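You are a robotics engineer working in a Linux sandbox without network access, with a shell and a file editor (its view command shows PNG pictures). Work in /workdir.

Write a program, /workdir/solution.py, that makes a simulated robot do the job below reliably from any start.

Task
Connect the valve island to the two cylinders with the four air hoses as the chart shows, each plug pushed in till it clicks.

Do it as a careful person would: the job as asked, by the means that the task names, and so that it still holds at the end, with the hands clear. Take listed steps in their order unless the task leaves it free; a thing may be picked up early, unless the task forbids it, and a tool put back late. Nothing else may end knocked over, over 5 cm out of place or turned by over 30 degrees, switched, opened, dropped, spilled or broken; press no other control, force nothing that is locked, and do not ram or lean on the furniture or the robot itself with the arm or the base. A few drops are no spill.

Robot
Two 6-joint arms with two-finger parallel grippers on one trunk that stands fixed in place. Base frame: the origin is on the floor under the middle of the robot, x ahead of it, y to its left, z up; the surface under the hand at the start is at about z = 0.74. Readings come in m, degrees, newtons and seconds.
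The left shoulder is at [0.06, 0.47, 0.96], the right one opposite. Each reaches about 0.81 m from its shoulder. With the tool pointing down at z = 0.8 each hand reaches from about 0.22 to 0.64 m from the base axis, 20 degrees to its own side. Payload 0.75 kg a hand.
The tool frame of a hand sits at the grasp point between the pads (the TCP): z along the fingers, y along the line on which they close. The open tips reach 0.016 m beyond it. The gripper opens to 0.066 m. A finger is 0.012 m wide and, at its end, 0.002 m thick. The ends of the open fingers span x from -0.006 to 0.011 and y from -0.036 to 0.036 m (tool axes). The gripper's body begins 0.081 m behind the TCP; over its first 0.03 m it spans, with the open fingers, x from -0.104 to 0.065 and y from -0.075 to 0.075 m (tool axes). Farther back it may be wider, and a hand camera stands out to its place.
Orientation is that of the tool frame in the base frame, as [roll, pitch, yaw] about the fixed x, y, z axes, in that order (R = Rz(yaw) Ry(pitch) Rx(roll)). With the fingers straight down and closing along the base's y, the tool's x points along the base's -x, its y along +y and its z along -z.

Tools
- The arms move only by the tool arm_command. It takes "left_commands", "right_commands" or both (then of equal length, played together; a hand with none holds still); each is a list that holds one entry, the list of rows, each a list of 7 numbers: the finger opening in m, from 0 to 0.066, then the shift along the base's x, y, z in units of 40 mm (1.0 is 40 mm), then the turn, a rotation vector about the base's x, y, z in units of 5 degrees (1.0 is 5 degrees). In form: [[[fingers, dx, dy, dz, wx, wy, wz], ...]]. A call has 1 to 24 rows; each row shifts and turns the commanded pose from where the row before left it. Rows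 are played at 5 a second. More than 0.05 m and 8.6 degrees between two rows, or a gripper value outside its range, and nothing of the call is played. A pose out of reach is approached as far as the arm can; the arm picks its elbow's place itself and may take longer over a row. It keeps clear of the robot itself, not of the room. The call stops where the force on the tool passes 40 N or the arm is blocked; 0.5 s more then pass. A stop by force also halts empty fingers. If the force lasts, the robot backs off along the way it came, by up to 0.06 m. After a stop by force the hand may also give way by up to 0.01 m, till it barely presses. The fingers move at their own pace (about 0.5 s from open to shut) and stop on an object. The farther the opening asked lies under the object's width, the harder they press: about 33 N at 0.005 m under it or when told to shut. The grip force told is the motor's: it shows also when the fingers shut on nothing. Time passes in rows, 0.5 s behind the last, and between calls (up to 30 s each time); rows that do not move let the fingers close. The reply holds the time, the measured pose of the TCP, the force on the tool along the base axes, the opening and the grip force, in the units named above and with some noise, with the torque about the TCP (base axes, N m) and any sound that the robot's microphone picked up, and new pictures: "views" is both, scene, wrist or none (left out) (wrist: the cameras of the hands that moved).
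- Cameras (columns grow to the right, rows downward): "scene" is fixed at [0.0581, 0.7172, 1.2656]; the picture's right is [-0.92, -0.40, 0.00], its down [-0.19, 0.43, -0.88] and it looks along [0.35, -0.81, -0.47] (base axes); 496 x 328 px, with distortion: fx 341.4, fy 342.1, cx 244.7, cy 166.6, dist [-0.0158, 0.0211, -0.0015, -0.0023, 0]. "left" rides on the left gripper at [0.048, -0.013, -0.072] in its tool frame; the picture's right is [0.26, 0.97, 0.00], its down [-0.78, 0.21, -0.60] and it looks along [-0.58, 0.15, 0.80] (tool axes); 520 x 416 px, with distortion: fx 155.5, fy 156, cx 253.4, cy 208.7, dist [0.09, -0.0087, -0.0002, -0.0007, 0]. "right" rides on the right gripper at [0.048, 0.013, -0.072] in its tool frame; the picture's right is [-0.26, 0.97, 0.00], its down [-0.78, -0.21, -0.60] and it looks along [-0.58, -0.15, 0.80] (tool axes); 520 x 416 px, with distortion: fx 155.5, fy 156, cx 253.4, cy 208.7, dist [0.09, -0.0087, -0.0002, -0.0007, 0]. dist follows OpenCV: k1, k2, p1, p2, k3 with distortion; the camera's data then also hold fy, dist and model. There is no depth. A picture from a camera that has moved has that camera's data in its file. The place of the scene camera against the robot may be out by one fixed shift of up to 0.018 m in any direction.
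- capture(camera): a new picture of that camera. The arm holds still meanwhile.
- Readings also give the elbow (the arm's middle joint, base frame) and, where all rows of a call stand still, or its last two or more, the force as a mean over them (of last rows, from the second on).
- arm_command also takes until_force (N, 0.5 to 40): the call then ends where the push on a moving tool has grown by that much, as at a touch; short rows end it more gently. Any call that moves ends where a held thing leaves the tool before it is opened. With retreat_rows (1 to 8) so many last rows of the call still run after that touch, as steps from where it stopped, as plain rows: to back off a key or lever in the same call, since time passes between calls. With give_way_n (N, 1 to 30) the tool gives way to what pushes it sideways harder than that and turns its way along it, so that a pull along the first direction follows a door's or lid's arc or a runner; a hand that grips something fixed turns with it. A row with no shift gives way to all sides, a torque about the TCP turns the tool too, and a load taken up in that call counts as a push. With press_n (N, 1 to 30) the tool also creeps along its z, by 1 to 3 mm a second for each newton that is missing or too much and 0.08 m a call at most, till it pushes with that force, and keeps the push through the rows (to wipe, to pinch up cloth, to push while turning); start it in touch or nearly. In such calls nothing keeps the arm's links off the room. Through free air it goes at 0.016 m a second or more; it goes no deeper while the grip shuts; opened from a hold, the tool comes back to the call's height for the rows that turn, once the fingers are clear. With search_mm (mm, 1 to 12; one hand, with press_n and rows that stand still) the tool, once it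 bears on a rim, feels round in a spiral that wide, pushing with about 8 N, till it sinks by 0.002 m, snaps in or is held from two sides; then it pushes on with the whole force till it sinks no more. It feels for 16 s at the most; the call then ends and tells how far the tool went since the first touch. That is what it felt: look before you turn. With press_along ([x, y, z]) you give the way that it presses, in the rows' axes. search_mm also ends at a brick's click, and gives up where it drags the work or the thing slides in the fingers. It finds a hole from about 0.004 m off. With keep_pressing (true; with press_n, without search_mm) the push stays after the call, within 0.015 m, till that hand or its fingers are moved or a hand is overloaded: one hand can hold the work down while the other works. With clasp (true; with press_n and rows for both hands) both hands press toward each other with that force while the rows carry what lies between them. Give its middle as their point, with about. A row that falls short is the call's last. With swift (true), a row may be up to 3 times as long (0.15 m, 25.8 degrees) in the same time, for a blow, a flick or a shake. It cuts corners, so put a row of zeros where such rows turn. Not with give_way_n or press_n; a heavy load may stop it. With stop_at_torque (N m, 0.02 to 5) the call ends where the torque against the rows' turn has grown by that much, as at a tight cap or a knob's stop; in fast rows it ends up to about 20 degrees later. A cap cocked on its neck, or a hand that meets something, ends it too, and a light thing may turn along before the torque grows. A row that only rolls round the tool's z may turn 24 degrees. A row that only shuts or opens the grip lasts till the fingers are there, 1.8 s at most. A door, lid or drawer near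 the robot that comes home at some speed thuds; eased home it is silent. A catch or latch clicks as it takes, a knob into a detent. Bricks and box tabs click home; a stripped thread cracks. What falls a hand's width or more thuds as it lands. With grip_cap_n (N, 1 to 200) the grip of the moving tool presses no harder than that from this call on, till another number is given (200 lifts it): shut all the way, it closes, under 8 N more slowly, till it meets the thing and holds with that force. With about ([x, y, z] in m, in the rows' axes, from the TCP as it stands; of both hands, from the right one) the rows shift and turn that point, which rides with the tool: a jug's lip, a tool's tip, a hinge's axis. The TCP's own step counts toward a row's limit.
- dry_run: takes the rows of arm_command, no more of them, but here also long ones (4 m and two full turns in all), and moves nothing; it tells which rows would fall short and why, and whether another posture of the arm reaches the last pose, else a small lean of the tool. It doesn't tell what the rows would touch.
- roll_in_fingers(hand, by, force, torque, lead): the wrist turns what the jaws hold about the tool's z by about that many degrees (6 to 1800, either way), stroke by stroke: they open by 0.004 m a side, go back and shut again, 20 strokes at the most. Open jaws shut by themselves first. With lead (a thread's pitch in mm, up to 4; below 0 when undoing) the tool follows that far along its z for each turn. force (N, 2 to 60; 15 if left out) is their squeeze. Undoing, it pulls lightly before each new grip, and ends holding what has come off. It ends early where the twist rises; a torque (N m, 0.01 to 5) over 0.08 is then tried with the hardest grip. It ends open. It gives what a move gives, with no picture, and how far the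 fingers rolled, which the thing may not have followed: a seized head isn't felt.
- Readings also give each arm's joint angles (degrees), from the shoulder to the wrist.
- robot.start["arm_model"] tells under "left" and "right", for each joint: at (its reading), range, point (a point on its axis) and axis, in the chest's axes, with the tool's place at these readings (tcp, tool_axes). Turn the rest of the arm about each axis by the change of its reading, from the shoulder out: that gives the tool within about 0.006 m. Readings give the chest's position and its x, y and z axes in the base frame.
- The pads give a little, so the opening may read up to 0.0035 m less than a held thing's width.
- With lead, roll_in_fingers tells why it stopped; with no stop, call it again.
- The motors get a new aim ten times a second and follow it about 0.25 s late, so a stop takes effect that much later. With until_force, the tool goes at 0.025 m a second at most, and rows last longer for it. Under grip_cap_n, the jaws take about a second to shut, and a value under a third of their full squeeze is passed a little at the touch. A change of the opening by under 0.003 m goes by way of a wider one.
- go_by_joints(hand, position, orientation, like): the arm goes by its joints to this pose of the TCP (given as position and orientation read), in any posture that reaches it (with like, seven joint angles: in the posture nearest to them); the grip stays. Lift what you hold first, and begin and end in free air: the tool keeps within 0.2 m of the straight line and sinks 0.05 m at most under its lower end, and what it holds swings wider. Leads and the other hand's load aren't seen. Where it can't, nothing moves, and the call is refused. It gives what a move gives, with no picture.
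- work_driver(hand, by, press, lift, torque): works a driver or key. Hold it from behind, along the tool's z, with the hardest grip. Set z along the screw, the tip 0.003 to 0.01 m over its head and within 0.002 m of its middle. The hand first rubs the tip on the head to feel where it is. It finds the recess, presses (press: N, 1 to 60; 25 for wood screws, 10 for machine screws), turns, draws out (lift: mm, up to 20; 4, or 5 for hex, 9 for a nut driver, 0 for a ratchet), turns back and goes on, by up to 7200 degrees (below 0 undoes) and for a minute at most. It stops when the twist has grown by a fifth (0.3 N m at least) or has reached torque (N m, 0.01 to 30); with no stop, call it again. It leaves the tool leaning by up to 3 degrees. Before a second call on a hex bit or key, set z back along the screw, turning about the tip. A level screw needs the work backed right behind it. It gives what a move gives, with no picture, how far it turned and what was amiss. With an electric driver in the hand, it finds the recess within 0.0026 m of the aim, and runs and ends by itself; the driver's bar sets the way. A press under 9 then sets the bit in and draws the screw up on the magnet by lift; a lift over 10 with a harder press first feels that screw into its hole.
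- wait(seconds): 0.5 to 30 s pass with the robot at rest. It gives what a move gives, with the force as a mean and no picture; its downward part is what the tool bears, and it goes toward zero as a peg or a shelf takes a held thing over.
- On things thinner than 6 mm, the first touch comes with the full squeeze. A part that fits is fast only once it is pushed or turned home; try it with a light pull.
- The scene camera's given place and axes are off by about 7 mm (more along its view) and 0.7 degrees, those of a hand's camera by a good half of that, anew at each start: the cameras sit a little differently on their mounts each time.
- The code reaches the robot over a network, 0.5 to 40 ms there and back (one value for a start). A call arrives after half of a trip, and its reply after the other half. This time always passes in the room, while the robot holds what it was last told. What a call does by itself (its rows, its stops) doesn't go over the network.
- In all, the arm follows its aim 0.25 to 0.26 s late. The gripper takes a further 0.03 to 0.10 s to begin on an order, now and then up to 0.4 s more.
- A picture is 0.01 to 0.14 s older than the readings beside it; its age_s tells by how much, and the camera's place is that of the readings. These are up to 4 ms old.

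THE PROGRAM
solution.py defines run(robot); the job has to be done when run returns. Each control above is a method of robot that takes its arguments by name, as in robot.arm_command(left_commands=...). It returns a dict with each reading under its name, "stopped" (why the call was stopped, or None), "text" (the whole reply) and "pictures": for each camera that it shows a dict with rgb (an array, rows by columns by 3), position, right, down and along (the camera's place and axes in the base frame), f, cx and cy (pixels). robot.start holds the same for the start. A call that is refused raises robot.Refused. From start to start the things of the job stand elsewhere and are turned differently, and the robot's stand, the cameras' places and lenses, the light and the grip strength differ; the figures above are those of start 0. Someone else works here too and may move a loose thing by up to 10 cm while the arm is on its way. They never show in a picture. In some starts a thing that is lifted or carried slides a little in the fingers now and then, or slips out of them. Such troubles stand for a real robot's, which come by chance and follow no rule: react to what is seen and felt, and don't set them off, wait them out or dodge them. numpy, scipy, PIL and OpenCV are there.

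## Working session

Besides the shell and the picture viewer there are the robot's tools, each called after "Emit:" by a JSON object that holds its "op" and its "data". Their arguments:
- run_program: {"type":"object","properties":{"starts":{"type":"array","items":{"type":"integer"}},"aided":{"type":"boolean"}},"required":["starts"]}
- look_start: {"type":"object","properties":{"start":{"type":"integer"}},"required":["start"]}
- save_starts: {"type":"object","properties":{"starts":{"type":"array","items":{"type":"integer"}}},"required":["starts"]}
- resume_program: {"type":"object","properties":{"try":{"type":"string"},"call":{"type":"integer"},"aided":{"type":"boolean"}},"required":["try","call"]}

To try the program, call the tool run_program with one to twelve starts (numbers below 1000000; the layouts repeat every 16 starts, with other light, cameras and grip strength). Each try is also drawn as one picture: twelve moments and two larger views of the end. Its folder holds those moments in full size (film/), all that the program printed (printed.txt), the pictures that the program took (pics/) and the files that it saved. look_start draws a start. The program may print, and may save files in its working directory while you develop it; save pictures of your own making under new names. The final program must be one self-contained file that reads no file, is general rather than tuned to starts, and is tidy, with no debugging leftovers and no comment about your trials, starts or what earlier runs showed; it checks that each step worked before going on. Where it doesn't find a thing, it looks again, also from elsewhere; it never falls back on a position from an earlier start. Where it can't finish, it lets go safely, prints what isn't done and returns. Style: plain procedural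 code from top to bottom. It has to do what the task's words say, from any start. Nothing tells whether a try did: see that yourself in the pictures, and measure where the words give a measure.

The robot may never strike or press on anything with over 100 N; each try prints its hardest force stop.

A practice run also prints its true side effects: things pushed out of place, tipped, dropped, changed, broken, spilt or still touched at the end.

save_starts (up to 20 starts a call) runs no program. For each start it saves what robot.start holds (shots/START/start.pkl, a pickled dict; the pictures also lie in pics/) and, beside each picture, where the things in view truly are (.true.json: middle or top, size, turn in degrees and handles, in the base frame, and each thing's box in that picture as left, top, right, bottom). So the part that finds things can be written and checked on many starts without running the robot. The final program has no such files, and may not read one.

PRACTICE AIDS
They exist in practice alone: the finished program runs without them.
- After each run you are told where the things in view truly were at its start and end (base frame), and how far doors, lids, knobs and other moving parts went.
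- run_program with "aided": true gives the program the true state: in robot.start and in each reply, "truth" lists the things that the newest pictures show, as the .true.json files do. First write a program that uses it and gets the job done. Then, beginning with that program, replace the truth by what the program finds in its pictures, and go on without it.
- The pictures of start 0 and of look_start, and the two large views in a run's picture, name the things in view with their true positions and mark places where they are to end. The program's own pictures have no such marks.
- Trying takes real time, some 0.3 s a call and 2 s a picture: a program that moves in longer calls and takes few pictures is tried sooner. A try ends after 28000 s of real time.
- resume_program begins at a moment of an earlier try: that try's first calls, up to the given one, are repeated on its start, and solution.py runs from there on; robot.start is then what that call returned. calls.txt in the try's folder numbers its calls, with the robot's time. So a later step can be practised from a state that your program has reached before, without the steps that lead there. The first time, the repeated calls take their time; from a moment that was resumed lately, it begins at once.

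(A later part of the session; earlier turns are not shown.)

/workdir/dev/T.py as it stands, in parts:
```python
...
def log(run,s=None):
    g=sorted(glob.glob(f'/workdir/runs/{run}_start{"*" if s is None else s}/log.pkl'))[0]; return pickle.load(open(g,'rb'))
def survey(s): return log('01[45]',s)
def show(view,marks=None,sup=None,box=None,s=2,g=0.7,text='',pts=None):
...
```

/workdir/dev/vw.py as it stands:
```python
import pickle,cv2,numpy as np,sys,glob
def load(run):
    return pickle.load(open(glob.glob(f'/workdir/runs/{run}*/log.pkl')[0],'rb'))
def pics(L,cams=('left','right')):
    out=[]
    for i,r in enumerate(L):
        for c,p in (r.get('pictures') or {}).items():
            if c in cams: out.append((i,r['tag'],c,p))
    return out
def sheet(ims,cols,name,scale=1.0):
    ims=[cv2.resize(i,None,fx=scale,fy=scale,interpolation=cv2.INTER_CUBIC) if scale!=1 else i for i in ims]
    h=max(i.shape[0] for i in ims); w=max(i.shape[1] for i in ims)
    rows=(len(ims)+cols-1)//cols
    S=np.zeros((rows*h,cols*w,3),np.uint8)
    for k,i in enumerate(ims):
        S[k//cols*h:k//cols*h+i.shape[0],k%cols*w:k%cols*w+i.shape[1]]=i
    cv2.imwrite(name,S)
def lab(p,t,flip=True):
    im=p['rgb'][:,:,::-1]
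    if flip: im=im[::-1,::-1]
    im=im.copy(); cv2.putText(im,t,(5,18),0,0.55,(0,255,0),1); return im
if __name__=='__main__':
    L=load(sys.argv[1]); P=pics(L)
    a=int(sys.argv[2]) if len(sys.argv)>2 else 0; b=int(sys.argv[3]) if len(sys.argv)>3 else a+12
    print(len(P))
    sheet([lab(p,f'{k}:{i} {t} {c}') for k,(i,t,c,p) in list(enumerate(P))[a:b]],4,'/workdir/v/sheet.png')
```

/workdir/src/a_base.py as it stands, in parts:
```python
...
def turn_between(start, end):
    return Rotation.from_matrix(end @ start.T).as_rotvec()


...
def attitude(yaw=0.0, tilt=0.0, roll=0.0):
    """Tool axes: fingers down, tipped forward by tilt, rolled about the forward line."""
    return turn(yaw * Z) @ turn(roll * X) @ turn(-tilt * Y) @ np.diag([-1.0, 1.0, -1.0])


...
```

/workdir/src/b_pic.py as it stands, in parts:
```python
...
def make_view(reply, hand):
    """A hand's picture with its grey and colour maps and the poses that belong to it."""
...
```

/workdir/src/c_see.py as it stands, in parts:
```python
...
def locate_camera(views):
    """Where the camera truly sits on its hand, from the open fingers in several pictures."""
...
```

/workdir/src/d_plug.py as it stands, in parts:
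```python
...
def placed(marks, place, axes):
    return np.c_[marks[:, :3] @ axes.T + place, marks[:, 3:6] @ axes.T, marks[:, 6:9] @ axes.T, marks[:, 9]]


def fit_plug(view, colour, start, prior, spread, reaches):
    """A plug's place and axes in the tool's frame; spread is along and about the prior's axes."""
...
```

```bash
cd /workdir; cat src/c_see.py src/d_plug.py; cat dev/T.py dev/lib0.py dev/t6.py
```

```text
# ---------------------------------------------------------------- the fingers

FINGER_X = 0.0025       # middle of a finger along the tool's x
FINGER_END = 0.016      # its end along the tool's z


def finger_marks(opening):
    marks, run = [], 0.028
    for side in (1, -1):
        front = np.array([FINGER_X - 0.005, side * opening / 2, FINGER_END])
        rear = front + 0.010 * X
        outer = rear + side * 0.0008 * Y
        marks += [segment(front, rear, 8, Z, DARK)[1:-1],
                  segment(front, front + run * np.array([-0.204, 0, -1]), 16, -X, DARK)[1:],
                  segment(outer, outer + run * np.array([0.204, side * 0.424, -1]), 16,
                          X + 0.3 * side * Y, DARK)[1:]]
    return np.vstack(marks)


def shifted(marks, shift):
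    return np.c_[marks[:, :3] + shift, marks[:, 3:]]


def locate_camera(views):
    """Where the camera truly sits on its hand, from the open fingers in several pictures."""
    view = dict(views[0], grey=np.mean([v["grey"] for v in views], axis=0))
    marks = finger_marks(view["opening"])
    shifts = lattice(*[np.arange(-20, 21, 2) * MM] * 3)
    shift = shifts[contrast(view, marks, marks[:, :3] - shifts[:, None], 2).argmax()]
    shift, support = fit_outline(view, lambda s: shifted(marks, -s), shift, np.zeros(3),
                                 np.full(3, 6 * MM), (4, 2, 1.5))
    return view["eye"] + shift, np.nanmean(support)


def clear_of_fingers(view, points):
    """Whether the camera sees these points (tool frame) past the fingers."""
    lines = unit(points - view["eye"])
    clear = np.ones(lines.shape[:-1], bool)
    for way in np.arange(0.030, 0.125, 0.003):
        x, y, z = np.moveaxis(view["eye"] + way * lines, -1, 0)
        up = FINGER_END + 0.002 - z
        out = np.abs(y) - view["opening"] / 2
        clear &= ~((up > 0) & (np.abs(x - FINGER_X) < 0.006 + 0.204 * up)
                   & (out > -0.001) & (out < 0.002 + 0.43 * up + 2.5 * np.maximum(up - 0.040, 0)))
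    return clear


# ---------------------------------------------------------------- the rig

PLATE_FRONT, PLATE_BACK, PLATE_END, PLATE_TOP = -0.004, 0.108, 0.469, 0.010
BLOCK_TOP = 0.080
RING_X, RING_RADIUS = -0.0015, 0.00725


def port_centre(name):
    return np.array([RING_X, PORT_Y[name], PORT_Z])


def ring_marks(name, count):
    angle = np.arange(count) * 2 * np.pi / count
    outward = np.c_[np.zeros(count), np.cos(angle), np.sin(angle)]
    return np.c_[port_centre(name) + RING_RADIUS * outward, np.cross(X, outward), outward,
                 np.full(count, RING)]


def block_marks():
    marks = []
    blocks = [(0.0, 0.095)] + [(y, 0.0198) for y in PORT_Y.values() if abs(y) > 0.1]
    for y, half in blocks:
        count = int(half / 0.005)
        marks += [segment((0, y - half, PLATE_TOP), (0, y + half, PLATE_TOP), count, Z, DARK),
                  segment((0, y - half, BLOCK_TOP), (0, y + half, BLOCK_TOP), count, Z, STEP)]
        marks += [segment((0, y + k * half, PLATE_TOP), (0, y + k * half, BLOCK_TOP), 6, k * Y, STEP)
                  for k in (1, -1)]
    for k in (1, -1):
        corner = (PLATE_BACK, k * PLATE_END, PLATE_TOP)
        marks += [segment((PLATE_FRONT, k * PLATE_END, PLATE_TOP), corner, 8, k * Y, DARK),
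                  segment((PLATE_BACK, k * 0.41, PLATE_TOP), corner, 4, X + Z, DARK)]
    return np.vstack(marks)


EDGE_MARKS = segment((PLATE_FRONT, -PLATE_END, 0), (PLATE_FRONT, PLATE_END, 0), 120, -X - Z, DARK)
RIG_MARKS = np.vstack([EDGE_MARKS] + [ring_marks(name, 16) for name in PORT_Y] + [block_marks()])


def seen_from(marks, place, axes):
    """Marks of the rig's frame in the frame of a tool that stands at place with these axes."""
    return np.c_[(marks[:, :3] - place) @ axes, marks[:, 3:6] @ axes, marks[:, 6:9] @ axes, marks[:, 9]]


def refine_in_rig(view, start, prior, spread, reaches, marks=None):
    """The tool's place and axes in the rig's frame, and the support of each mark."""
    marks = RIG_MARKS if marks is None else marks
    values = np.r_[start[0], turn_between(prior[1], start[1])]
    values, support = fit_outline(
        view, lambda v: seen_from(marks, v[:3], turn(v[3:]) @ prior[1]), values,
        np.r_[prior[0], 0, 0, 0], np.array(spread), reaches,
        lambda m: clear_of_fingers(view, m[:, :3]))
    return (values[:3], turn(values[3:]) @ prior[1]), support


def search_rig(view, prior, slack):
    """Finds the plate's front edge, then the rings above it; slack is how far off the prior may be."""
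    place, axes = prior
    marks = seen_from(EDGE_MARKS, place, axes)
    trials = lattice(np.arange(-1, 1.001, 0.02) * (0.7 * slack + 0.15 * np.hypot(place[0], place[2])),
                     np.arange(-15, 15.1, 1.0) * DEG)
    turns = Rotation.from_rotvec(trials[:, 1:] * Z).as_matrix() @ axes
    moved = (EDGE_MARKS[::2, :3] - place - trials[:, :1, None] * X) @ turns
    _, normal, _, _ = responses(view, marks[::2], 1)
    pixels = project(view, moved)
    inside, outside = (sample(view["grey"], pixels + k * normal) for k in (-2, 2))
    far = np.minimum(outside, sample(view["grey"], pixels + 7 * normal))
    seen = in_frame(view, pixels) & clear_of_fingers(view, moved)
    best = (np.clip((far - inside) / (far + inside + 10), -0.1, 0.45) * seen).sum(1).argmax()
    start = (place + trials[best, 0] * X, turns[best])
    start, _ = refine_in_rig(view, start, start, [0.01, 1e-4, 1e-4, 1e-3, 1e-3, 0.05], (4, 2), EDGE_MARKS)

    # Each lean of the hand puts that edge elsewhere on the table; the rings tell which is right.
    eye = view["eye"]
    ends = unit(seen_from(segment((PLATE_FRONT, start[0][1] - 0.1, 0), (PLATE_FRONT, start[0][1] + 0.1, 0), 2, Z, DARK), *start)[:, :3] - eye)
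    blue = cv2.GaussianBlur(view["blue"], (0, 0), 1.5)
    rings = np.array([ring_marks(name, 6)[:, :3] for name in PORT_Y])
    centres = rings.mean(1, keepdims=True)
    spots = np.concatenate([rings, centres + 2.2 * (rings - centres)], axis=1)
    slides = np.arange(-slack, slack, 0.002)
    found = []
    for lean in lattice(np.arange(-9, 9.1, 1.5) * DEG, np.arange(-9, 9.1, 1.5) * DEG, [0]):
        tool = turn(lean) @ start[1]
        lines, origin = ends @ tool.T, tool @ eye + place[2] * Z
        near, far = origin - lines * (origin[2] / lines[:, 2:])
        square = turn(np.arctan2(far[0] - near[0], far[1] - near[1]) * Z)
        at = np.array([PLATE_FRONT - (square @ near)[0], place[1], place[2]])
        moved = (spots - at - slides[:, None, None, None] * Y) @ (square @ tool)
        pixels = project(view, moved)
        colour = sample(blue, pixels)
        score = np.clip(np.minimum(colour[..., :6].mean(-1), 2 * colour[..., :6].min(-1) - colour[..., 6:].min(-1))
                        - colour[..., 6:].mean(-1), 0, 0.05)
        score = (np.sqrt(score) * in_frame(view, pixels[..., 0, :])).sum(1)
        found.append((score.max(), at + slides[score.argmax()] * Y, square @ tool))
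    found.sort(key=lambda f: -f[0])
    spread = [slack / 2 + 0.002] * 2 + [0.003] + [0.07] * 3
    fits = [refine_in_rig(view, f[1:], prior, spread, (5, 3, 2, 1.5)) for f in found[:4]]
    return max(fits, key=lambda f: np.nansum(f[1]))


# ---------------------------------------------------------------- plugs
# A plug's own frame: the origin in the middle of its hexagon, x toward the nipple.

PG = dict(tip=0.024, hexf=0.012, hexr=-0.012, corner=0.00924, nip=0.003, boot=0.0075, bend=-0.018, end=-0.024, endr=0.0045)
COLOUR_KIND = {"blue": BLUE, "yellow": YELLOW}


def turned_outline(profile, eye, kind):
    """Silhouette marks of a convex turned shape; the profile lists (x, radius) back to front."""
    profile = np.array(profile)
    runs = np.diff(profile, axis=0)
    slopes = np.arctan2(-runs[:, 1], runs[:, 0])
    spots = []
    for i, run in enumerate(runs):
        spots += [(*(profile[i] + t * run), slopes[i]) for t in (0.2, 0.4, 0.6, 0.8)]
    across = np.hypot(eye[1], eye[2])
    up = np.array([0, eye[1], eye[2]]) / across
    sideways = np.cross(X, up)
    marks = []
    for x, radius, slope in spots:
        height = (radius - np.tan(slope) * (eye[0] - x)) / across
        if abs(height) < 1 and abs(slope) < 1.5:
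            marks += [(x, radius, slope, k * np.arccos(height)) for k in (1, -1)]
    for (x, radius), low, high in zip(profile[1:-1], slopes[:-1], slopes[1:]):
        for angle in (np.arange(24) + 0.5) * np.pi / 12:
            slope = np.arctan((radius - across * np.cos(angle)) / (eye[0] - x))
            if low <= slope <= high:
                marks.append((x, radius, slope, angle))
    x, radius, slope, angle = np.array(marks).T[:, :, None]
    radial = np.cos(angle) * up + np.sin(angle) * sideways
    points, outward = x * X + radius * radial, np.sin(slope) * X + np.cos(slope) * radial
    return np.c_[points, unit(np.cross(outward, eye - points)), outward, np.full(len(points), kind)]


def plug_marks(colour, eye):
    """The edges of a plug that show from the eye, both in the plug's frame."""
    g = PG
    boot = turned_outline([(g["end"], 0), (g["end"], g["endr"]), (g["bend"], g["boot"]), (g["hexr"], g["boot"]), (g["hexr"], 0)],
                          eye, COLOUR_KIND[colour])
    beside_hose = np.abs(boot[:, :3] @ unit(np.cross(X, eye))) > 0.004
    marks = [boot[beside_hose | (boot[:, 0] > g["bend"])]]
    nipple = turned_outline([(g["hexf"], 0), (g["hexf"], g["nip"]), (g["tip"], g["nip"]), (g["tip"], 0)], eye, STEP)
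    lines = eye - nipple[:, :3]
    crossing = nipple[:, :3] + lines * np.clip((g["hexf"] - nipple[:, :1]) / lines[:, :1], 0, 1)
    marks.append(nipple[np.hypot(crossing[:, 1], crossing[:, 2]) > 0.009])
    angles = np.arange(7) * np.pi / 3
    corners = g["corner"] * np.c_[np.zeros(7), np.cos(angles), np.sin(angles)]
    normals = unit(corners[:-1] + corners[1:])
    facing = normals @ eye > 0.02
    for i in range(6):
        if facing[i] or facing[i - 1]:
            marks.append(segment(corners[i] + g["hexr"] * X, corners[i] + g["hexf"] * X, 8, unit(corners[i]), STEP)[1:])
        if facing[i]:
            marks.append(segment(corners[i] + g["hexf"] * X, corners[i + 1] + g["hexf"] * X, 5, X + normals[i], STEP))
    return np.vstack(marks)


def placed(marks, place, axes):
    return np.c_[marks[:, :3] @ axes.T + place, marks[:, 3:6] @ axes.T, marks[:, 6:9] @ axes.T, marks[:, 9]]


def fit_plug(view, colour, start, prior, spread, reaches):
    """A plug's place and axes in the tool's frame; spread is along and about the prior's axes."""
    def pose(v):
        return prior[0] + prior[1] @ v[:3], prior[1] @ turn(v[3:])

    values = np.r_[(start[0] - prior[0]) @ prior[1], turn_between(np.eye(3), prior[1].T @ start[1])]
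    for part in (reaches[:-2], reaches[-2:]):
        place, axes = pose(values)
        marks = plug_marks(colour, (view["eye"] - place) @ axes)
        values, support = fit_outline(view, lambda v: placed(marks, *pose(v)), values, np.zeros(6),
                                      np.array(spread), part)
    return pose(values), marks, support


def find_ends(view, place, axes, colours):
    """Loose plugs in a picture taken with the tool at this place and these axes over the table (z = 0)."""
    cell = 1.5 * MM
    xs, ys = np.arange(-0.30, 0.30, cell), np.arange(-0.33, 0.33, cell)
    ground = np.stack([*np.meshgrid(place[0] + xs, place[1] + ys, indexing="ij"), np.full((len(xs), len(ys)), 0.008)], -1)
    local = (ground - place) @ axes
    pixels = project(view, local)
    coarse = local[::2, ::2]
    seen = in_frame(view, pixels[::2, ::2]) & clear_of_fingers(view, coarse)
    seen &= unit(coarse - view["eye"]) @ axes[2] < -0.45
    seen = np.repeat(np.repeat(seen, 2, 0), 2, 1)[:len(xs), :len(ys)]
    along, across = np.array([(-13.5, 0), (-14.5, 5), (-14.5, -5), (-17.5, 5), (-17.5, -5), (-20, 0), (-28, 0), (-34, 0),
                              (-8, 0), (-4, 0), (0, 0), (6, 0), (-8, 5), (-8, -5), (-16, 12), (-16, -12), (-30, 8), (-30, -8)]).T * MM
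    ends = []
    for colour in colours:
        paint = np.clip((sample(view[colour], pixels) - 0.05) / 0.17, 0, 1) * seen
        spots = np.argwhere(cv2.blur(paint, (5, 5)) > 0.55)
        if not len(spots):
            continue
        yaws = np.arange(36) * 10 * DEG
        c, s = np.cos(yaws)[:, None], np.sin(yaws)[:, None]
        offsets = np.stack([c * (along + 0.016) - s * across, s * (along + 0.016) + c * across], -1) / cell
        where = (spots[:, None, None] + offsets)[..., ::-1]
        tint, known = sample(paint, where), sample(seen.astype(np.float32), where)
        score = (0.5 * tint[..., :6].mean(-1) + 0.5 * tint[..., :6].min(-1) + 0.3 * tint[..., 6:8].mean(-1)
                 - tint[..., 8:14].mean(-1) - 0.5 * tint[..., 14:].mean(-1) - (1 - known.mean(-1)) * 3)
        while score.max() > 0.6:
            i, k = np.unravel_index(score.argmax(), score.shape)
            rough = score[i, k]
            score[np.linalg.norm(spots - spots[i], axis=1) * cell < 0.012] = 0
            lying = turn(yaws[k] * Z)
            guess = ((ground[tuple(spots[i])] + 0.016 * lying[:, 0] - place) @ axes, axes.T @ lying)
            (at, frame), marks, support = fit_plug(view, colour, guess, guess, [0.005, 0.005, 0.001, 0.02, 0.02, 0.2], (3, 2, 2, 1.5))
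            heading = axes @ frame[:, 0]
            ends.append({"colour": colour, "at": place + axes @ at, "yaw": np.arctan2(heading[1], heading[0]), "rough": rough,
                         "boot": np.nanmean(support[marks[:, 9] != STEP]), "metal": np.nanmean(support[marks[:, 9] == STEP]),
                         "marks": placed(marks, at, frame), "support": support, "range": np.linalg.norm(at - view["eye"])})
    return ends

import sys,glob,pickle,os
sys.path.insert(0,'/workdir/dev')
from vw import sheet
for f in sorted(glob.glob('/workdir/src/[a-d]_*.py')): exec(compile(open(f).read(),f,'exec'))
np.set_printoptions(precision=2,suppress=True,linewidth=200)
def log(run,s=None):
    g=sorted(glob.glob(f'/workdir/runs/{run}_start{"*" if s is None else s}/log.pkl'))[0]; return pickle.load(open(g,'rb'))
def survey(s): return log('01[45]',s)
def show(view,marks=None,sup=None,box=None,s=2,g=0.7,text='',pts=None):
    im=view['lens']['rgb'][::-1,::-1,::-1]; H,W=im.shape[:2]
    x0,y0,x1,y1=box or (0,0,W,H)
    im=(255*(im[y0:y1,x0:x1]/255.)**g).astype(np.uint8)
    im=cv2.resize(im,None,fx=s,fy=s,interpolation=cv2.INTER_CUBIC)
    def P(p): return (int(round(((W-1-p[0]-x0+.5)*s-.5)*16)),int(round(((H-1-p[1]-y0+.5)*s-.5)*16)))
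    if marks is not None:
        for i,p in enumerate(project(view,marks[:,:3])):
            c=(0,255,0) if sup is None else (255,0,255) if np.isnan(sup[i]) else (0,int(255*min(1,sup[i]*1.5)),int(255*(1-sup[i])))
            cv2.circle(im,P(p),16 if s<3 else 20,c,-1,cv2.LINE_AA,4)
    if pts is not None:
        for p in pts: cv2.circle(im,P(p),64,(0,0,255),1,cv2.LINE_AA,4)
    cv2.putText(im,text,(4,14),0,.45,(0,255,255),1); return im
import numpy as np, cv2, pickle, time
from scipy.spatial.transform import Rotation as Rot
LOG=[]
CMD={}
ST={}
def pose(r,h):
    return np.array(r[h+'_position']), Rot.from_euler('xyz',r[h+'_orientation'],degrees=True).as_matrix()
def note(r,tag=''):
    ST['r']=r
    d={k:v for k,v in r.items()}
    d['tag']=tag
    d['cmd']={h:(CMD[h][0].copy(),CMD[h][1].copy(),CMD[h][2]) for h in CMD}
    LOG.append(d)
    return r
def init(robot):
    ST['robot']=robot
    for h in ('left','right'):
        p,R=pose(robot.start,h); CMD[h]=[p,R,0.066 if robot.start[h+'_grip_width']>0.06 else 0.0]
    note(robot.start,'start')
def save():
    pickle.dump(LOG,open('log.pkl','wb'))
DOWN=np.diag([-1.,1,-1])
def Rx(a): return Rot.from_euler('x',a,degrees=True).as_matrix()
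def Ry(a): return Rot.from_euler('y',a,degrees=True).as_matrix()
def Rz(a): return Rot.from_euler('z',a,degrees=True).as_matrix()
def ori(yaw=0,tilt=0,roll=0):
    return Rz(yaw)@Rx(roll)@Ry(-tilt)@DOWN
def move(goals,step=0.03,turn=7,still=2,tag='',**kw):
    robot=ST['robot']
    n=1; D={}
    for h,(p,R,g) in goals.items():
        p=CMD[h][0] if p is None else np.array(p,float); R=CMD[h][1] if R is None else R; g=CMD[h][2] if g is None else g
        dp=p-CMD[h][0]; w=np.degrees(Rot.from_matrix(R@CMD[h][1].T).as_rotvec())
        n=max(n,int(np.ceil(np.linalg.norm(dp)/step)),int(np.ceil(np.linalg.norm(w)/turn)))
        D[h]=(dp,w,g); CMD[h]=[p,R,g]
    rows={h:[[g]+list(dp/n/0.04)+list(w/n/5)]*n+[[g,0,0,0,0,0,0]]*still for h,(dp,w,g) in D.items()}
    for i in range(0,n+still,24):
        r=robot.arm_command(**{h+'_commands':[[[float(x) for x in row] for row in rows[h][i:i+24]]] for h in rows},**kw)
        if r['stopped']: break
    note(r,tag)
    for h in goals:
        p,R=pose(r,h)
        if not ST.get('quiet'): print(tag,h,'t',r['time_s'],'cmd',np.round(CMD[h][0],4),'err mm',np.round((p-CMD[h][0])*1000,1),'rot',np.round(np.degrees(Rot.from_matrix(R@CMD[h][1].T).as_rotvec()),1),'F',r[h+'_contact_force'],'w',r[h+'_grip_width'],'q',r[h+'_joint angles'],r['stopped'] or '')
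    return r
def cap(c,tag=''):
    r=ST['robot'].capture(camera=c)
    return note(r,tag)
def sync(h):
    p,R=pose(ST['r'],h); CMD[h][0]=p; CMD[h][1]=R
def plugs(r):
    return [t for t in r.get('truth',[]) if t['name']=='hose plug']
def near(r,xy):
    ps=plugs(r)
    return min(ps,key=lambda t:np.hypot(t['centre'][0]-xy[0],t['centre'][1]-xy[1])) if ps else None
def tip_of(t):
    y=np.radians(t['yaw']); e=np.radians(t['tilt']-90)
    a=np.array([-np.sin(y)*np.cos(e),np.cos(y)*np.cos(e),np.sin(e)])
    return np.array(t['centre'])+0.024*a,a
def extra(r):
    return [l for l in r['text'].split('\n') if not l.startswith(('left_','right_','chest','time_s','left joints','right joints'))]
exec(open('/workdir/dev/T.py').read())
import time
S=pickle.load(open('/tmp/S.pkl','rb')); ims=[]; good=[];bad=[]; seen={}
def truth(L):
    T=L[0]['truth']; o=[]; col=None
    for t in T:
        if t['name'].endswith('hose'): col=t['name'].split()[0]
        if t['name']=='hose plug': o.append((col,np.array(t['centre']),np.radians(t['yaw']+90)))
    return o
TR={s:truth(survey(s)) for s in range(16)}
for x in S:
    if x['i'] not in (3,4): continue
    v=x['v']; place=np.r_[v['tcp'][:2],x['p'][2]]; t=time.time()
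    E=find_ends(v,place,x['R'],('blue','yellow')); org=v['tcp']-x['p']
    for e in E:
        if e['at'][0]>org[0]: continue
        d=[np.linalg.norm(e['at'][:2]-p[:2])+(c!=e['colour']) for c,p,y in TR[x['s']]]; k=np.argmin(d); dy=wrap(e['yaw']-TR[x['s']][k][2])/DEG
        row=[x['s'],x['i'],d[k]*1000,dy,e['rough'],e['boot'],e['metal'],e['range']]
        if d[k]<.025 and abs(dy)<40: good.append(row); seen[x['s'],k]=1
        else: bad.append(row+list(e['at'][:2]))
    if (x['s'],x['h'],x['i']) in ((7,'left',3),(12,'right',3)):
        ims.append(show(v,np.vstack([e['marks'] for e in E]),np.concatenate([e['support'] for e in E]),box=(170,240,400,410),s=4))
print(time.time()-t,len(good),len(bad),'missed',[(s,k,TR[s][k][1][:2]) for s in range(16) for k in range(8) if (s,k) not in seen])
good=np.array(good); print(np.percentile(np.abs(good[:,2:]),[0,2,10,50,90,100],axis=0)); print(np.array(bad))
sheet(ims,2,'/workdir/v/a.png')
```

```bash
cd /workdir; cat dev/vw.py dev/kin.py dev/fine.py; cat solution.py | head -80; ls runs/013_start0 runs/004_start0; ls shots | head -30
```

```text
import pickle,cv2,numpy as np,sys,glob
def load(run):
    return pickle.load(open(glob.glob(f'/workdir/runs/{run}*/log.pkl')[0],'rb'))
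def pics(L,cams=('left','right')):
    out=[]
    for i,r in enumerate(L):
        for c,p in (r.get('pictures') or {}).items():
            if c in cams: out.append((i,r['tag'],c,p))
    return out
def sheet(ims,cols,name,scale=1.0):
    ims=[cv2.resize(i,None,fx=scale,fy=scale,interpolation=cv2.INTER_CUBIC) if scale!=1 else i for i in ims]
    h=max(i.shape[0] for i in ims); w=max(i.shape[1] for i in ims)
    rows=(len(ims)+cols-1)//cols
    S=np.zeros((rows*h,cols*w,3),np.uint8)
    for k,i in enumerate(ims):
        S[k//cols*h:k//cols*h+i.shape[0],k%cols*w:k%cols*w+i.shape[1]]=i
    cv2.imwrite(name,S)
def lab(p,t,flip=True):
    im=p['rgb'][:,:,::-1]
    if flip: im=im[::-1,::-1]
    im=im.copy(); cv2.putText(im,t,(5,18),0,0.55,(0,255,0),1); return im
if __name__=='__main__':
    L=load(sys.argv[1]); P=pics(L)
    a=int(sys.argv[2]) if len(sys.argv)>2 else 0; b=int(sys.argv[3]) if len(sys.argv)>3 else a+12
    print(len(P))
    sheet([lab(p,f'{k}:{i} {t} {c}') for k,(i,t,c,p) in list(enumerate(P))[a:b]],4,'/workdir/v/sheet.png')
import numpy as np
from scipy.spatial.transform import Rotation as Rot
IDX=[0,1,3,4,5,6]
def fk(m,q,chest=np.array([0,0,.96])):
    R=np.eye(3); t=np.zeros(3); ax=[]; pt=[]
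    for j,k in enumerate(IDX):
        a=np.array(m['axis'][k]); a=a/np.linalg.norm(a); p=np.array(m['point'][k])
        ax.append(R@a); pt.append(R@p+t)
        Q=Rot.from_rotvec(a*(q[j]-np.radians(m['at'][k]))).as_matrix()
        t=t+R@(p-Q@p); R=R@Q
    tcp=R@np.array(m['tcp'])+t
    T=np.array(m['tool_axes']).T; u,_,v=np.linalg.svd(T); T=u@v
    J=np.array([np.r_[np.cross(a,tcp-p),a] for a,p in zip(ax,pt)]).T
    return tcp+chest,R@T,J,np.array(pt)+chest,np.array(ax)
def ik(m,p,R,q):
    q=np.array(q,float)
    for i in range(40):
        pp,RR,J,_,_=fk(m,q); e=np.r_[p-pp,Rot.from_matrix(R@RR.T).as_rotvec()]
        if np.abs(e).max()<1e-7: break
        d=np.linalg.solve(J.T@J+1e-6*np.eye(6),J.T@e); q+=d*min(1,.3/np.abs(d).max())
    return q
BAND=np.radians([0.08,0.84,0.33,0.15,0.12,0.05])
FS={}
def qnow(h):
    r=ST['r']; return ik(ST['M'][h],*pose(r,h),np.radians(np.array(r[h+'_joint angles'])[IDX]))
def qcmd(h):
    return ik(ST['M'][h],CMD[h][0],CMD[h][1],qnow(h))
def fine(h,p,R,tag='fine',extra_q=0,learn=True,**kw):
    m=ST['M'][h]; q=qnow(h); qc=qcmd(h); lag=qc-q
    c=FS.setdefault(h,lag.copy())
    c[:]=np.clip(c,lag-BAND*1.2,lag+BAND*1.2) if learn else c
    qd=ik(m,p,R,q); d=qd-q
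    s=np.where(np.abs(d)>np.radians(0.04),np.sign(d),0)
    new=np.where(s!=0,qd+c+s*BAND,qc)+extra_q
    pc,Rc,_,_,_=fk(m,new)
    r=move({h:(pc,Rc,None)},tag=tag,**kw)
    q2=qnow(h); lag=new-q2; dq=q2-q
    if learn:
        mv=np.abs(dq)>np.radians(0.12)
        c[mv]+=np.where(np.abs(dq)>np.radians(1),1,0.6)[mv]*(lag-np.sign(dq)*BAND-c)[mv]
    pp,RR=pose(r,h)
    if not ST.get('quiet'): print('   want',np.degrees(d).round(2),'got',np.degrees(dq).round(2),'miss',np.round((pp-p)*1000,1))
    return r
import numpy as np, cv2, pickle, time
from scipy.spatial.transform import Rotation as Rot
LOG=[]
CMD={}
ST={}
def pose(r,h):
    return np.array(r[h+'_position']), Rot.from_euler('xyz',r[h+'_orientation'],degrees=True).as_matrix()
def note(r,tag=''):
    ST['r']=r
    d={k:v for k,v in r.items()}
    d['tag']=tag
    d['cmd']={h:(CMD[h][0].copy(),CMD[h][1].copy(),CMD[h][2]) for h in CMD}
    LOG.append(d)
    return r
def init(robot):
    ST['robot']=robot
    for h in ('left','right'):
        p,R=pose(robot.start,h); CMD[h]=[p,R,0.066 if robot.start[h+'_grip_width']>0.06 else 0.0]
    note(robot.start,'start')
def save():
    pickle.dump(LOG,open('log.pkl','wb'))
DOWN=np.diag([-1.,1,-1])
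def Rx(a): return Rot.from_euler('x',a,degrees=True).as_matrix()
def Ry(a): return Rot.from_euler('y',a,degrees=True).as_matrix()
def Rz(a): return Rot.from_euler('z',a,degrees=True).as_matrix()
def ori(yaw=0,tilt=0,roll=0):
    return Rz(yaw)@Rx(roll)@Ry(-tilt)@DOWN
def move(goals,step=0.03,turn=7,still=2,tag='',**kw):
    robot=ST['robot']
    n=1; D={}
    for h,(p,R,g) in goals.items():
        p=CMD[h][0] if p is None else np.array(p,float); R=CMD[h][1] if R is None else R; g=CMD[h][2] if g is None else g
        dp=p-CMD[h][0]; w=np.degrees(Rot.from_matrix(R@CMD[h][1].T).as_rotvec())
        n=max(n,int(np.ceil(np.linalg.norm(dp)/step)),int(np.ceil(np.linalg.norm(w)/turn)))
        D[h]=(dp,w,g); CMD[h]=[p,R,g]
    rows={h:[[g]+list(dp/n/0.04)+list(w/n/5)]*n+[[g,0,0,0,0,0,0]]*still for h,(dp,w,g) in D.items()}
    for i in range(0,n+still,24):
        r=robot.arm_command(**{h+'_commands':[[[float(x) for x in row] for row in rows[h][i:i+24]]] for h in rows},**kw)
        if r['stopped']: break
    note(r,tag)
    for h in goals:
        p,R=pose(r,h)
        if not ST.get('quiet'): print(tag,h,'t',r['time_s'],'cmd',np.round(CMD[h][0],4),'err mm',np.round((p-CMD[h][0])*1000,1),'rot',np.round(np.degrees(Rot.from_matrix(R@CMD[h][1].T).as_rotvec()),1),'F',r[h+'_contact_force'],'w',r[h+'_grip_width'],'q',r[h+'_joint angles'],r['stopped'] or '')
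    return r
def cap(c,tag=''):
    r=ST['robot'].capture(camera=c)
    return note(r,tag)
def sync(h):
    p,R=pose(ST['r'],h); CMD[h][0]=p; CMD[h][1]=R
def plugs(r):
    return [t for t in r.get('truth',[]) if t['name']=='hose plug']
def near(r,xy):
    ps=plugs(r)
    return min(ps,key=lambda t:np.hypot(t['centre'][0]-xy[0],t['centre'][1]-xy[1])) if ps else None
def tip_of(t):
    y=np.radians(t['yaw']); e=np.radians(t['tilt']-90)
    a=np.array([-np.sin(y)*np.cos(e),np.cos(y)*np.cos(e),np.sin(e)])
    return np.array(t['centre'])+0.024*a,a
def extra(r):
    return [l for l in r['text'].split('\n') if not l.startswith(('left_','right_','chest','time_s','left joints','right joints'))]
def run(robot):
    init(robot); ST['quiet']=1
    try:
        for h in CMD: CMD[h][1]=DOWN.copy()
        for tag,x,y,z,tilt in (('rig1',0.33,0.17,0.93,30),('rig2',0.37,0.30,0.90,30),('hose1',0.46,0.29,0.95,0),('hose2',0.34,0.29,0.95,0)):
            move({'left':([x,y,z],ori(0,tilt),0.066),'right':([x,-y,z],ori(0,tilt),0.066)},tag=tag,views='wrist')
    finally:
        save()
runs/004_start0:
calls.txt
film
film.png
log.pkl
pics
printed.txt
solution.py

runs/013_start0:
calls.txt
film
film.png
log.pkl
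pics
printed.txt
solution.py
0
1
10
11
12
13
14
15
2
3
4
5
6
7
8
9
```

View /workdir/start0/pics/000_scene.png

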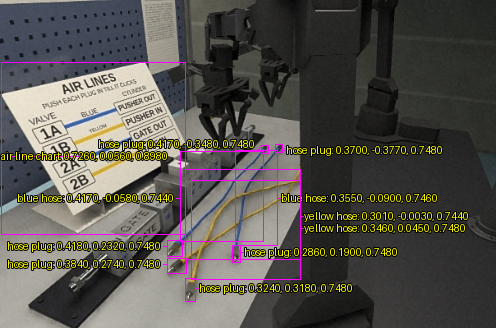

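```bash
cd /workdir; cat > dev/t7.py <<'E'
exec(open('/workdir/dev/T.py').read())
ims=[]
for s in (7,12):
    L=survey(s)
    for i in (0,3):
        for h in HANDS:
            v=make_view(L[i],h); ims.append(show(v,s=1,text=f'{s} {i} {h}'))
sheet(ims,4,'/workdir/v/a.png')
E
python dev/t7.py; ls /tmp/*.pkl
```

```text
/tmp/S.pkl
/tmp/rig.pkl
```

View /workdir/v/a.png

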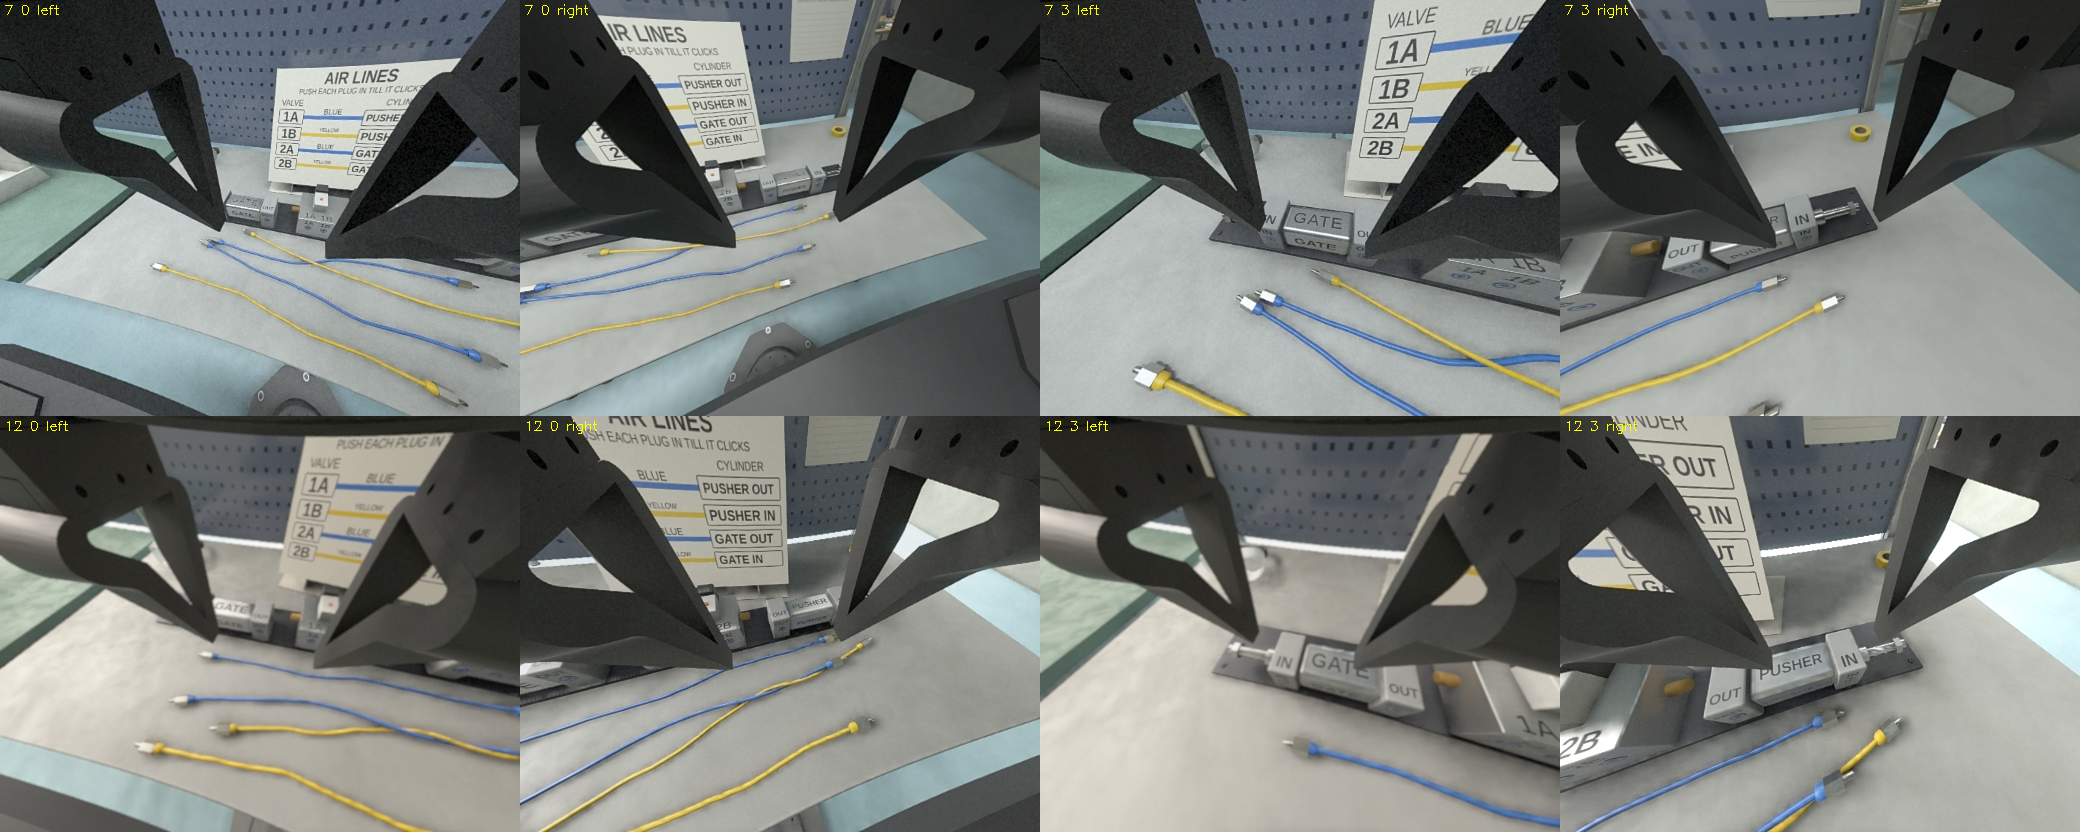

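```bash
cd /workdir; cat > dev/t7.py <<'E'
exec(open('/workdir/dev/T.py').read())
for run in ('004','010','013'):
    L=log(run)
    print(run,[(i,r['tag'],list(r['pictures']),r.get('right_grip_width')) for i,r in enumerate(L) if r.get('pictures')])
E
python dev/t7.py; sed -n '/^def run/,$p' runs/004_start0/solution.py
```

```text
004 [(0, 'start', ['scene', 'right', 'left'], 0.0659), (2, 'above', ['left'], 0.0659), (3, 'touch', ['left'], 0.0659), (5, 'shut', ['left'], 0.0659), (6, 'lift', ['scene', 'left'], 0.0659), (8, 'above', ['right'], 0.04), (9, 'touch', ['right'], 0.04), (11, 'shut', ['right'], 0.0165), (12, 'lift', ['scene', 'right'], 0.0165), (13, 'turn', ['scene', 'left'], 0.0165), (14, 'front', ['scene', 'left'], 0.0165), (15, 'turn', ['scene', 'right'], 0.0167), (16, 'front', ['scene', 'right'], 0.0165)]
010 [(0, 'start', ['right'], 0.0146), (1, 'press10', ['right'], 0.0144), (2, 'press15', ['right'], 0.0144), (3, 'press20', ['right'], 0.0146), (4, 'press25', ['right'], 0.0146), (5, 'press30', ['right'], 0.0144), (6, 'press30', ['right'], 0.0144)]
013 [(0, 'start', ['scene', 'right'], 0.0165), (1, '', ['right'], 0.0165), (3, '', ['right'], 0.0165), (5, '', ['right'], 0.0165), (7, '', ['right'], 0.0165), (9, '', ['right'], 0.0165), (11, '', ['right'], 0.0165), (13, '', ['right'], 0.0165), (14, '', ['right'], 0.0165), (17, '', ['right'], 0.0165), (18, '', ['right'], 0.0165), (21, '', ['right'], 0.0165), (22, '', ['right'], 0.0165), (25, '', ['right'], 0.0165), (26, '', ['right'], 0.0165), (29, '', ['right'], 0.0165), (30, '', ['right'], 0.0165), (33, '', ['right'], 0.0165), (34, '', ['right'], 0.0165), (37, '', ['right'], 0.0165), (38, '', ['right'], 0.0165), (41, '', ['right'], 0.0164), (42, '', ['right'], 0.0164), (45, '', ['right'], 0.0164), (46, '', ['right'],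 0.0164), (49, '', ['right'], 0.0164), (50, '', ['right'], 0.0164), (53, '', ['right'], 0.0164), (54, '', ['right'], 0.0164), (57, '', ['right'], 0.0164), (58, '', ['right'], 0.0164), (61, '', ['right'], 0.0164), (62, '', ['right'], 0.0161)]
def run(robot):
    init(robot)
    try:
        for h,xy,yaw,tilt in (('left',(0.324,0.318),110,0),('right',(0.26,-0.285),-87,20)):
            R=ori(yaw,tilt)
            move({h:([xy[0],xy[1],0.85],R,0.04)},tag='above')
            move({h:([xy[0],xy[1],0.78],R,0.04)},tag='above',views='wrist')
            r=move({h:([xy[0],xy[1],0.73],R,0.04)},step=0.003,tag='touch',until_force=5,views='wrist'); print(r['text'])
            sync(h)
            r=move({h:(None,None,None)},tag='still')
            r=move({h:(None,None,0.0)},tag='shut',still=4,views='wrist'); print(near(r,xy), r[h+'_gripper_force'])
            r=move({h:([xy[0],xy[1],0.80],None,0.0)},tag='lift',views='both'); print(near(r,xy))
        r=move({'left':([0.38,0.25,0.80],ori(0,0),0.0)},tag='turn',views='both'); print(near(r,(0.38,0.25)))
        r=move({'left':([0.43,0.175,0.785],ori(0,0),0.0)},tag='front',views='both'); print(near(r,(0.43,0.175)))
        r=move({'right':([0.38,-0.25,0.80],ori(0,20),0.0)},tag='turn',views='both'); print(near(r,(0.38,-0.25)))
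        r=move({'right':([0.42,-0.175,0.785],ori(0,20),0.0)},tag='front',views='both'); print(near(r,(0.42,-0.175)))
    finally:
        save()
```

```bash
cd /workdir; cat > dev/t7.py <<'E'
exec(open('/workdir/dev/T.py').read())
L=log('004')
ims=[]
for i in (8,9,11,12,15,16):
    v=make_view(L[i],'right'); ims.append(show(v,box=(200,150,350,300),s=4,text=L[i]['tag']))
sheet(ims,3,'/workdir/v/a.png')
E
python dev/t7.py
```

```text
(no output)
```

View /workdir/v/a.png

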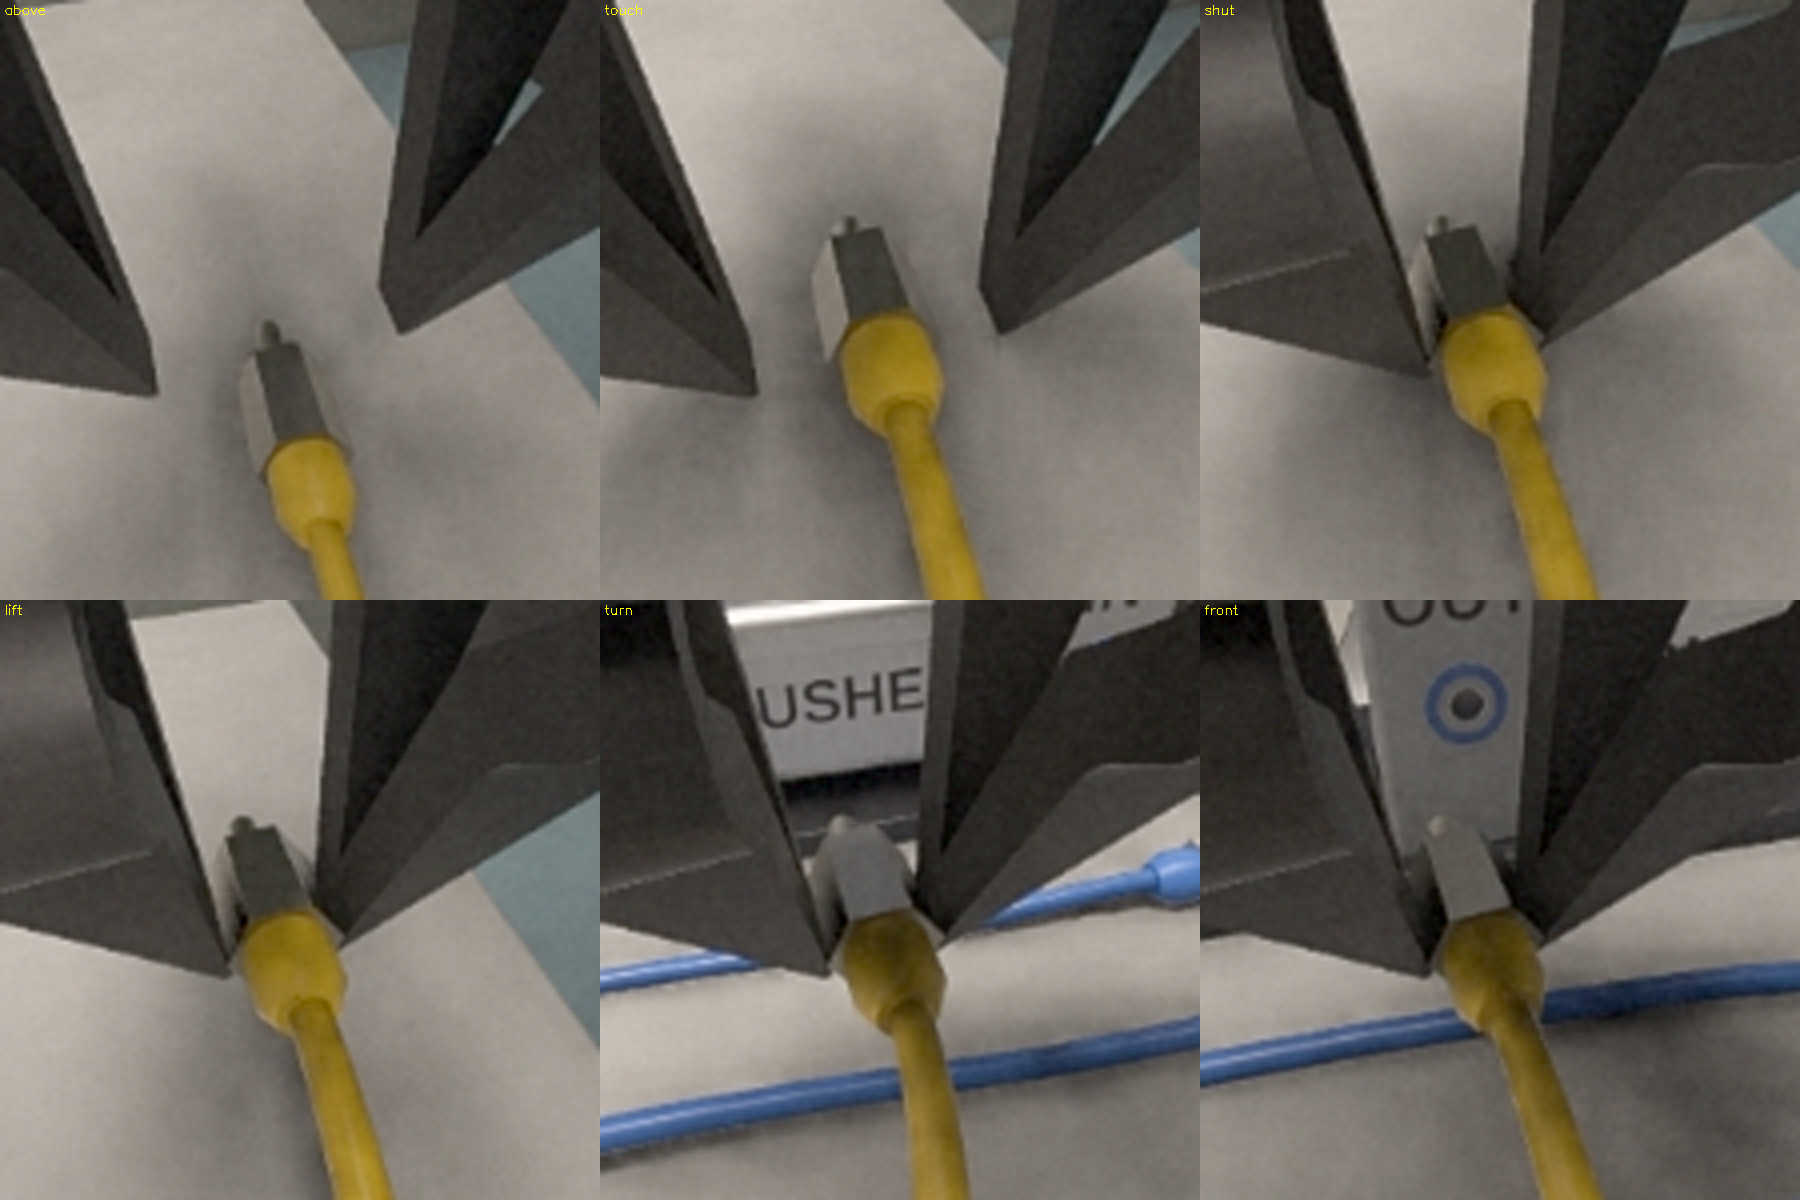

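```bash
cd /workdir; cat > dev/t7.py <<'E'
exec(open('/workdir/dev/T.py').read())
L=log('004')
eye,sup=locate_camera([make_view(L[i],'right') for i in (8,9)]); print(eye,sup)
ims=[]
R=attitude(0,20*DEG)
for i,dz in ((8,-0.026),(9,-0.006),(12,-0.008)):
    v=make_view(L[i],'right'); v['eye']=eye
    guess=(FINGER_X*X+R.T@(dz*Z),R.T.copy())
    guess=(guess[0]+(0 if i==12 else -0.002)*Y,guess[1])
    pose,marks,s=fit_plug(v,'yellow',guess,guess,[0.005,0.003 if i!=12 else 0.0005,0.002,0.05,0.06,0.1],(6,4,3,2,2,1.5))
    print(i,pose[0]*1000,turn_between(np.eye(3),R@pose[1])/DEG,np.nanmean(s))
    ims.append(show(v,placed(marks,*pose),s,box=(235,195,310,295),s=8,text=L[i]['tag']))
sheet(ims,3,'/workdir/v/a.png')
E
python dev/t7.py
```

```text
[ 0.05  0.01 -0.08] 0.8301792120598088
8 [10.67 -1.2  24.76] [-1.04 -0.01 -0.87] 0.2994109220668762
9 [ 3.95 -0.49  6.  ] [-0.35  0.1   0.77] 0.40362081908282915
12 [ 0.87  0.13 10.07] [-1.03  0.01 -0.75] 0.47765976447124403
```

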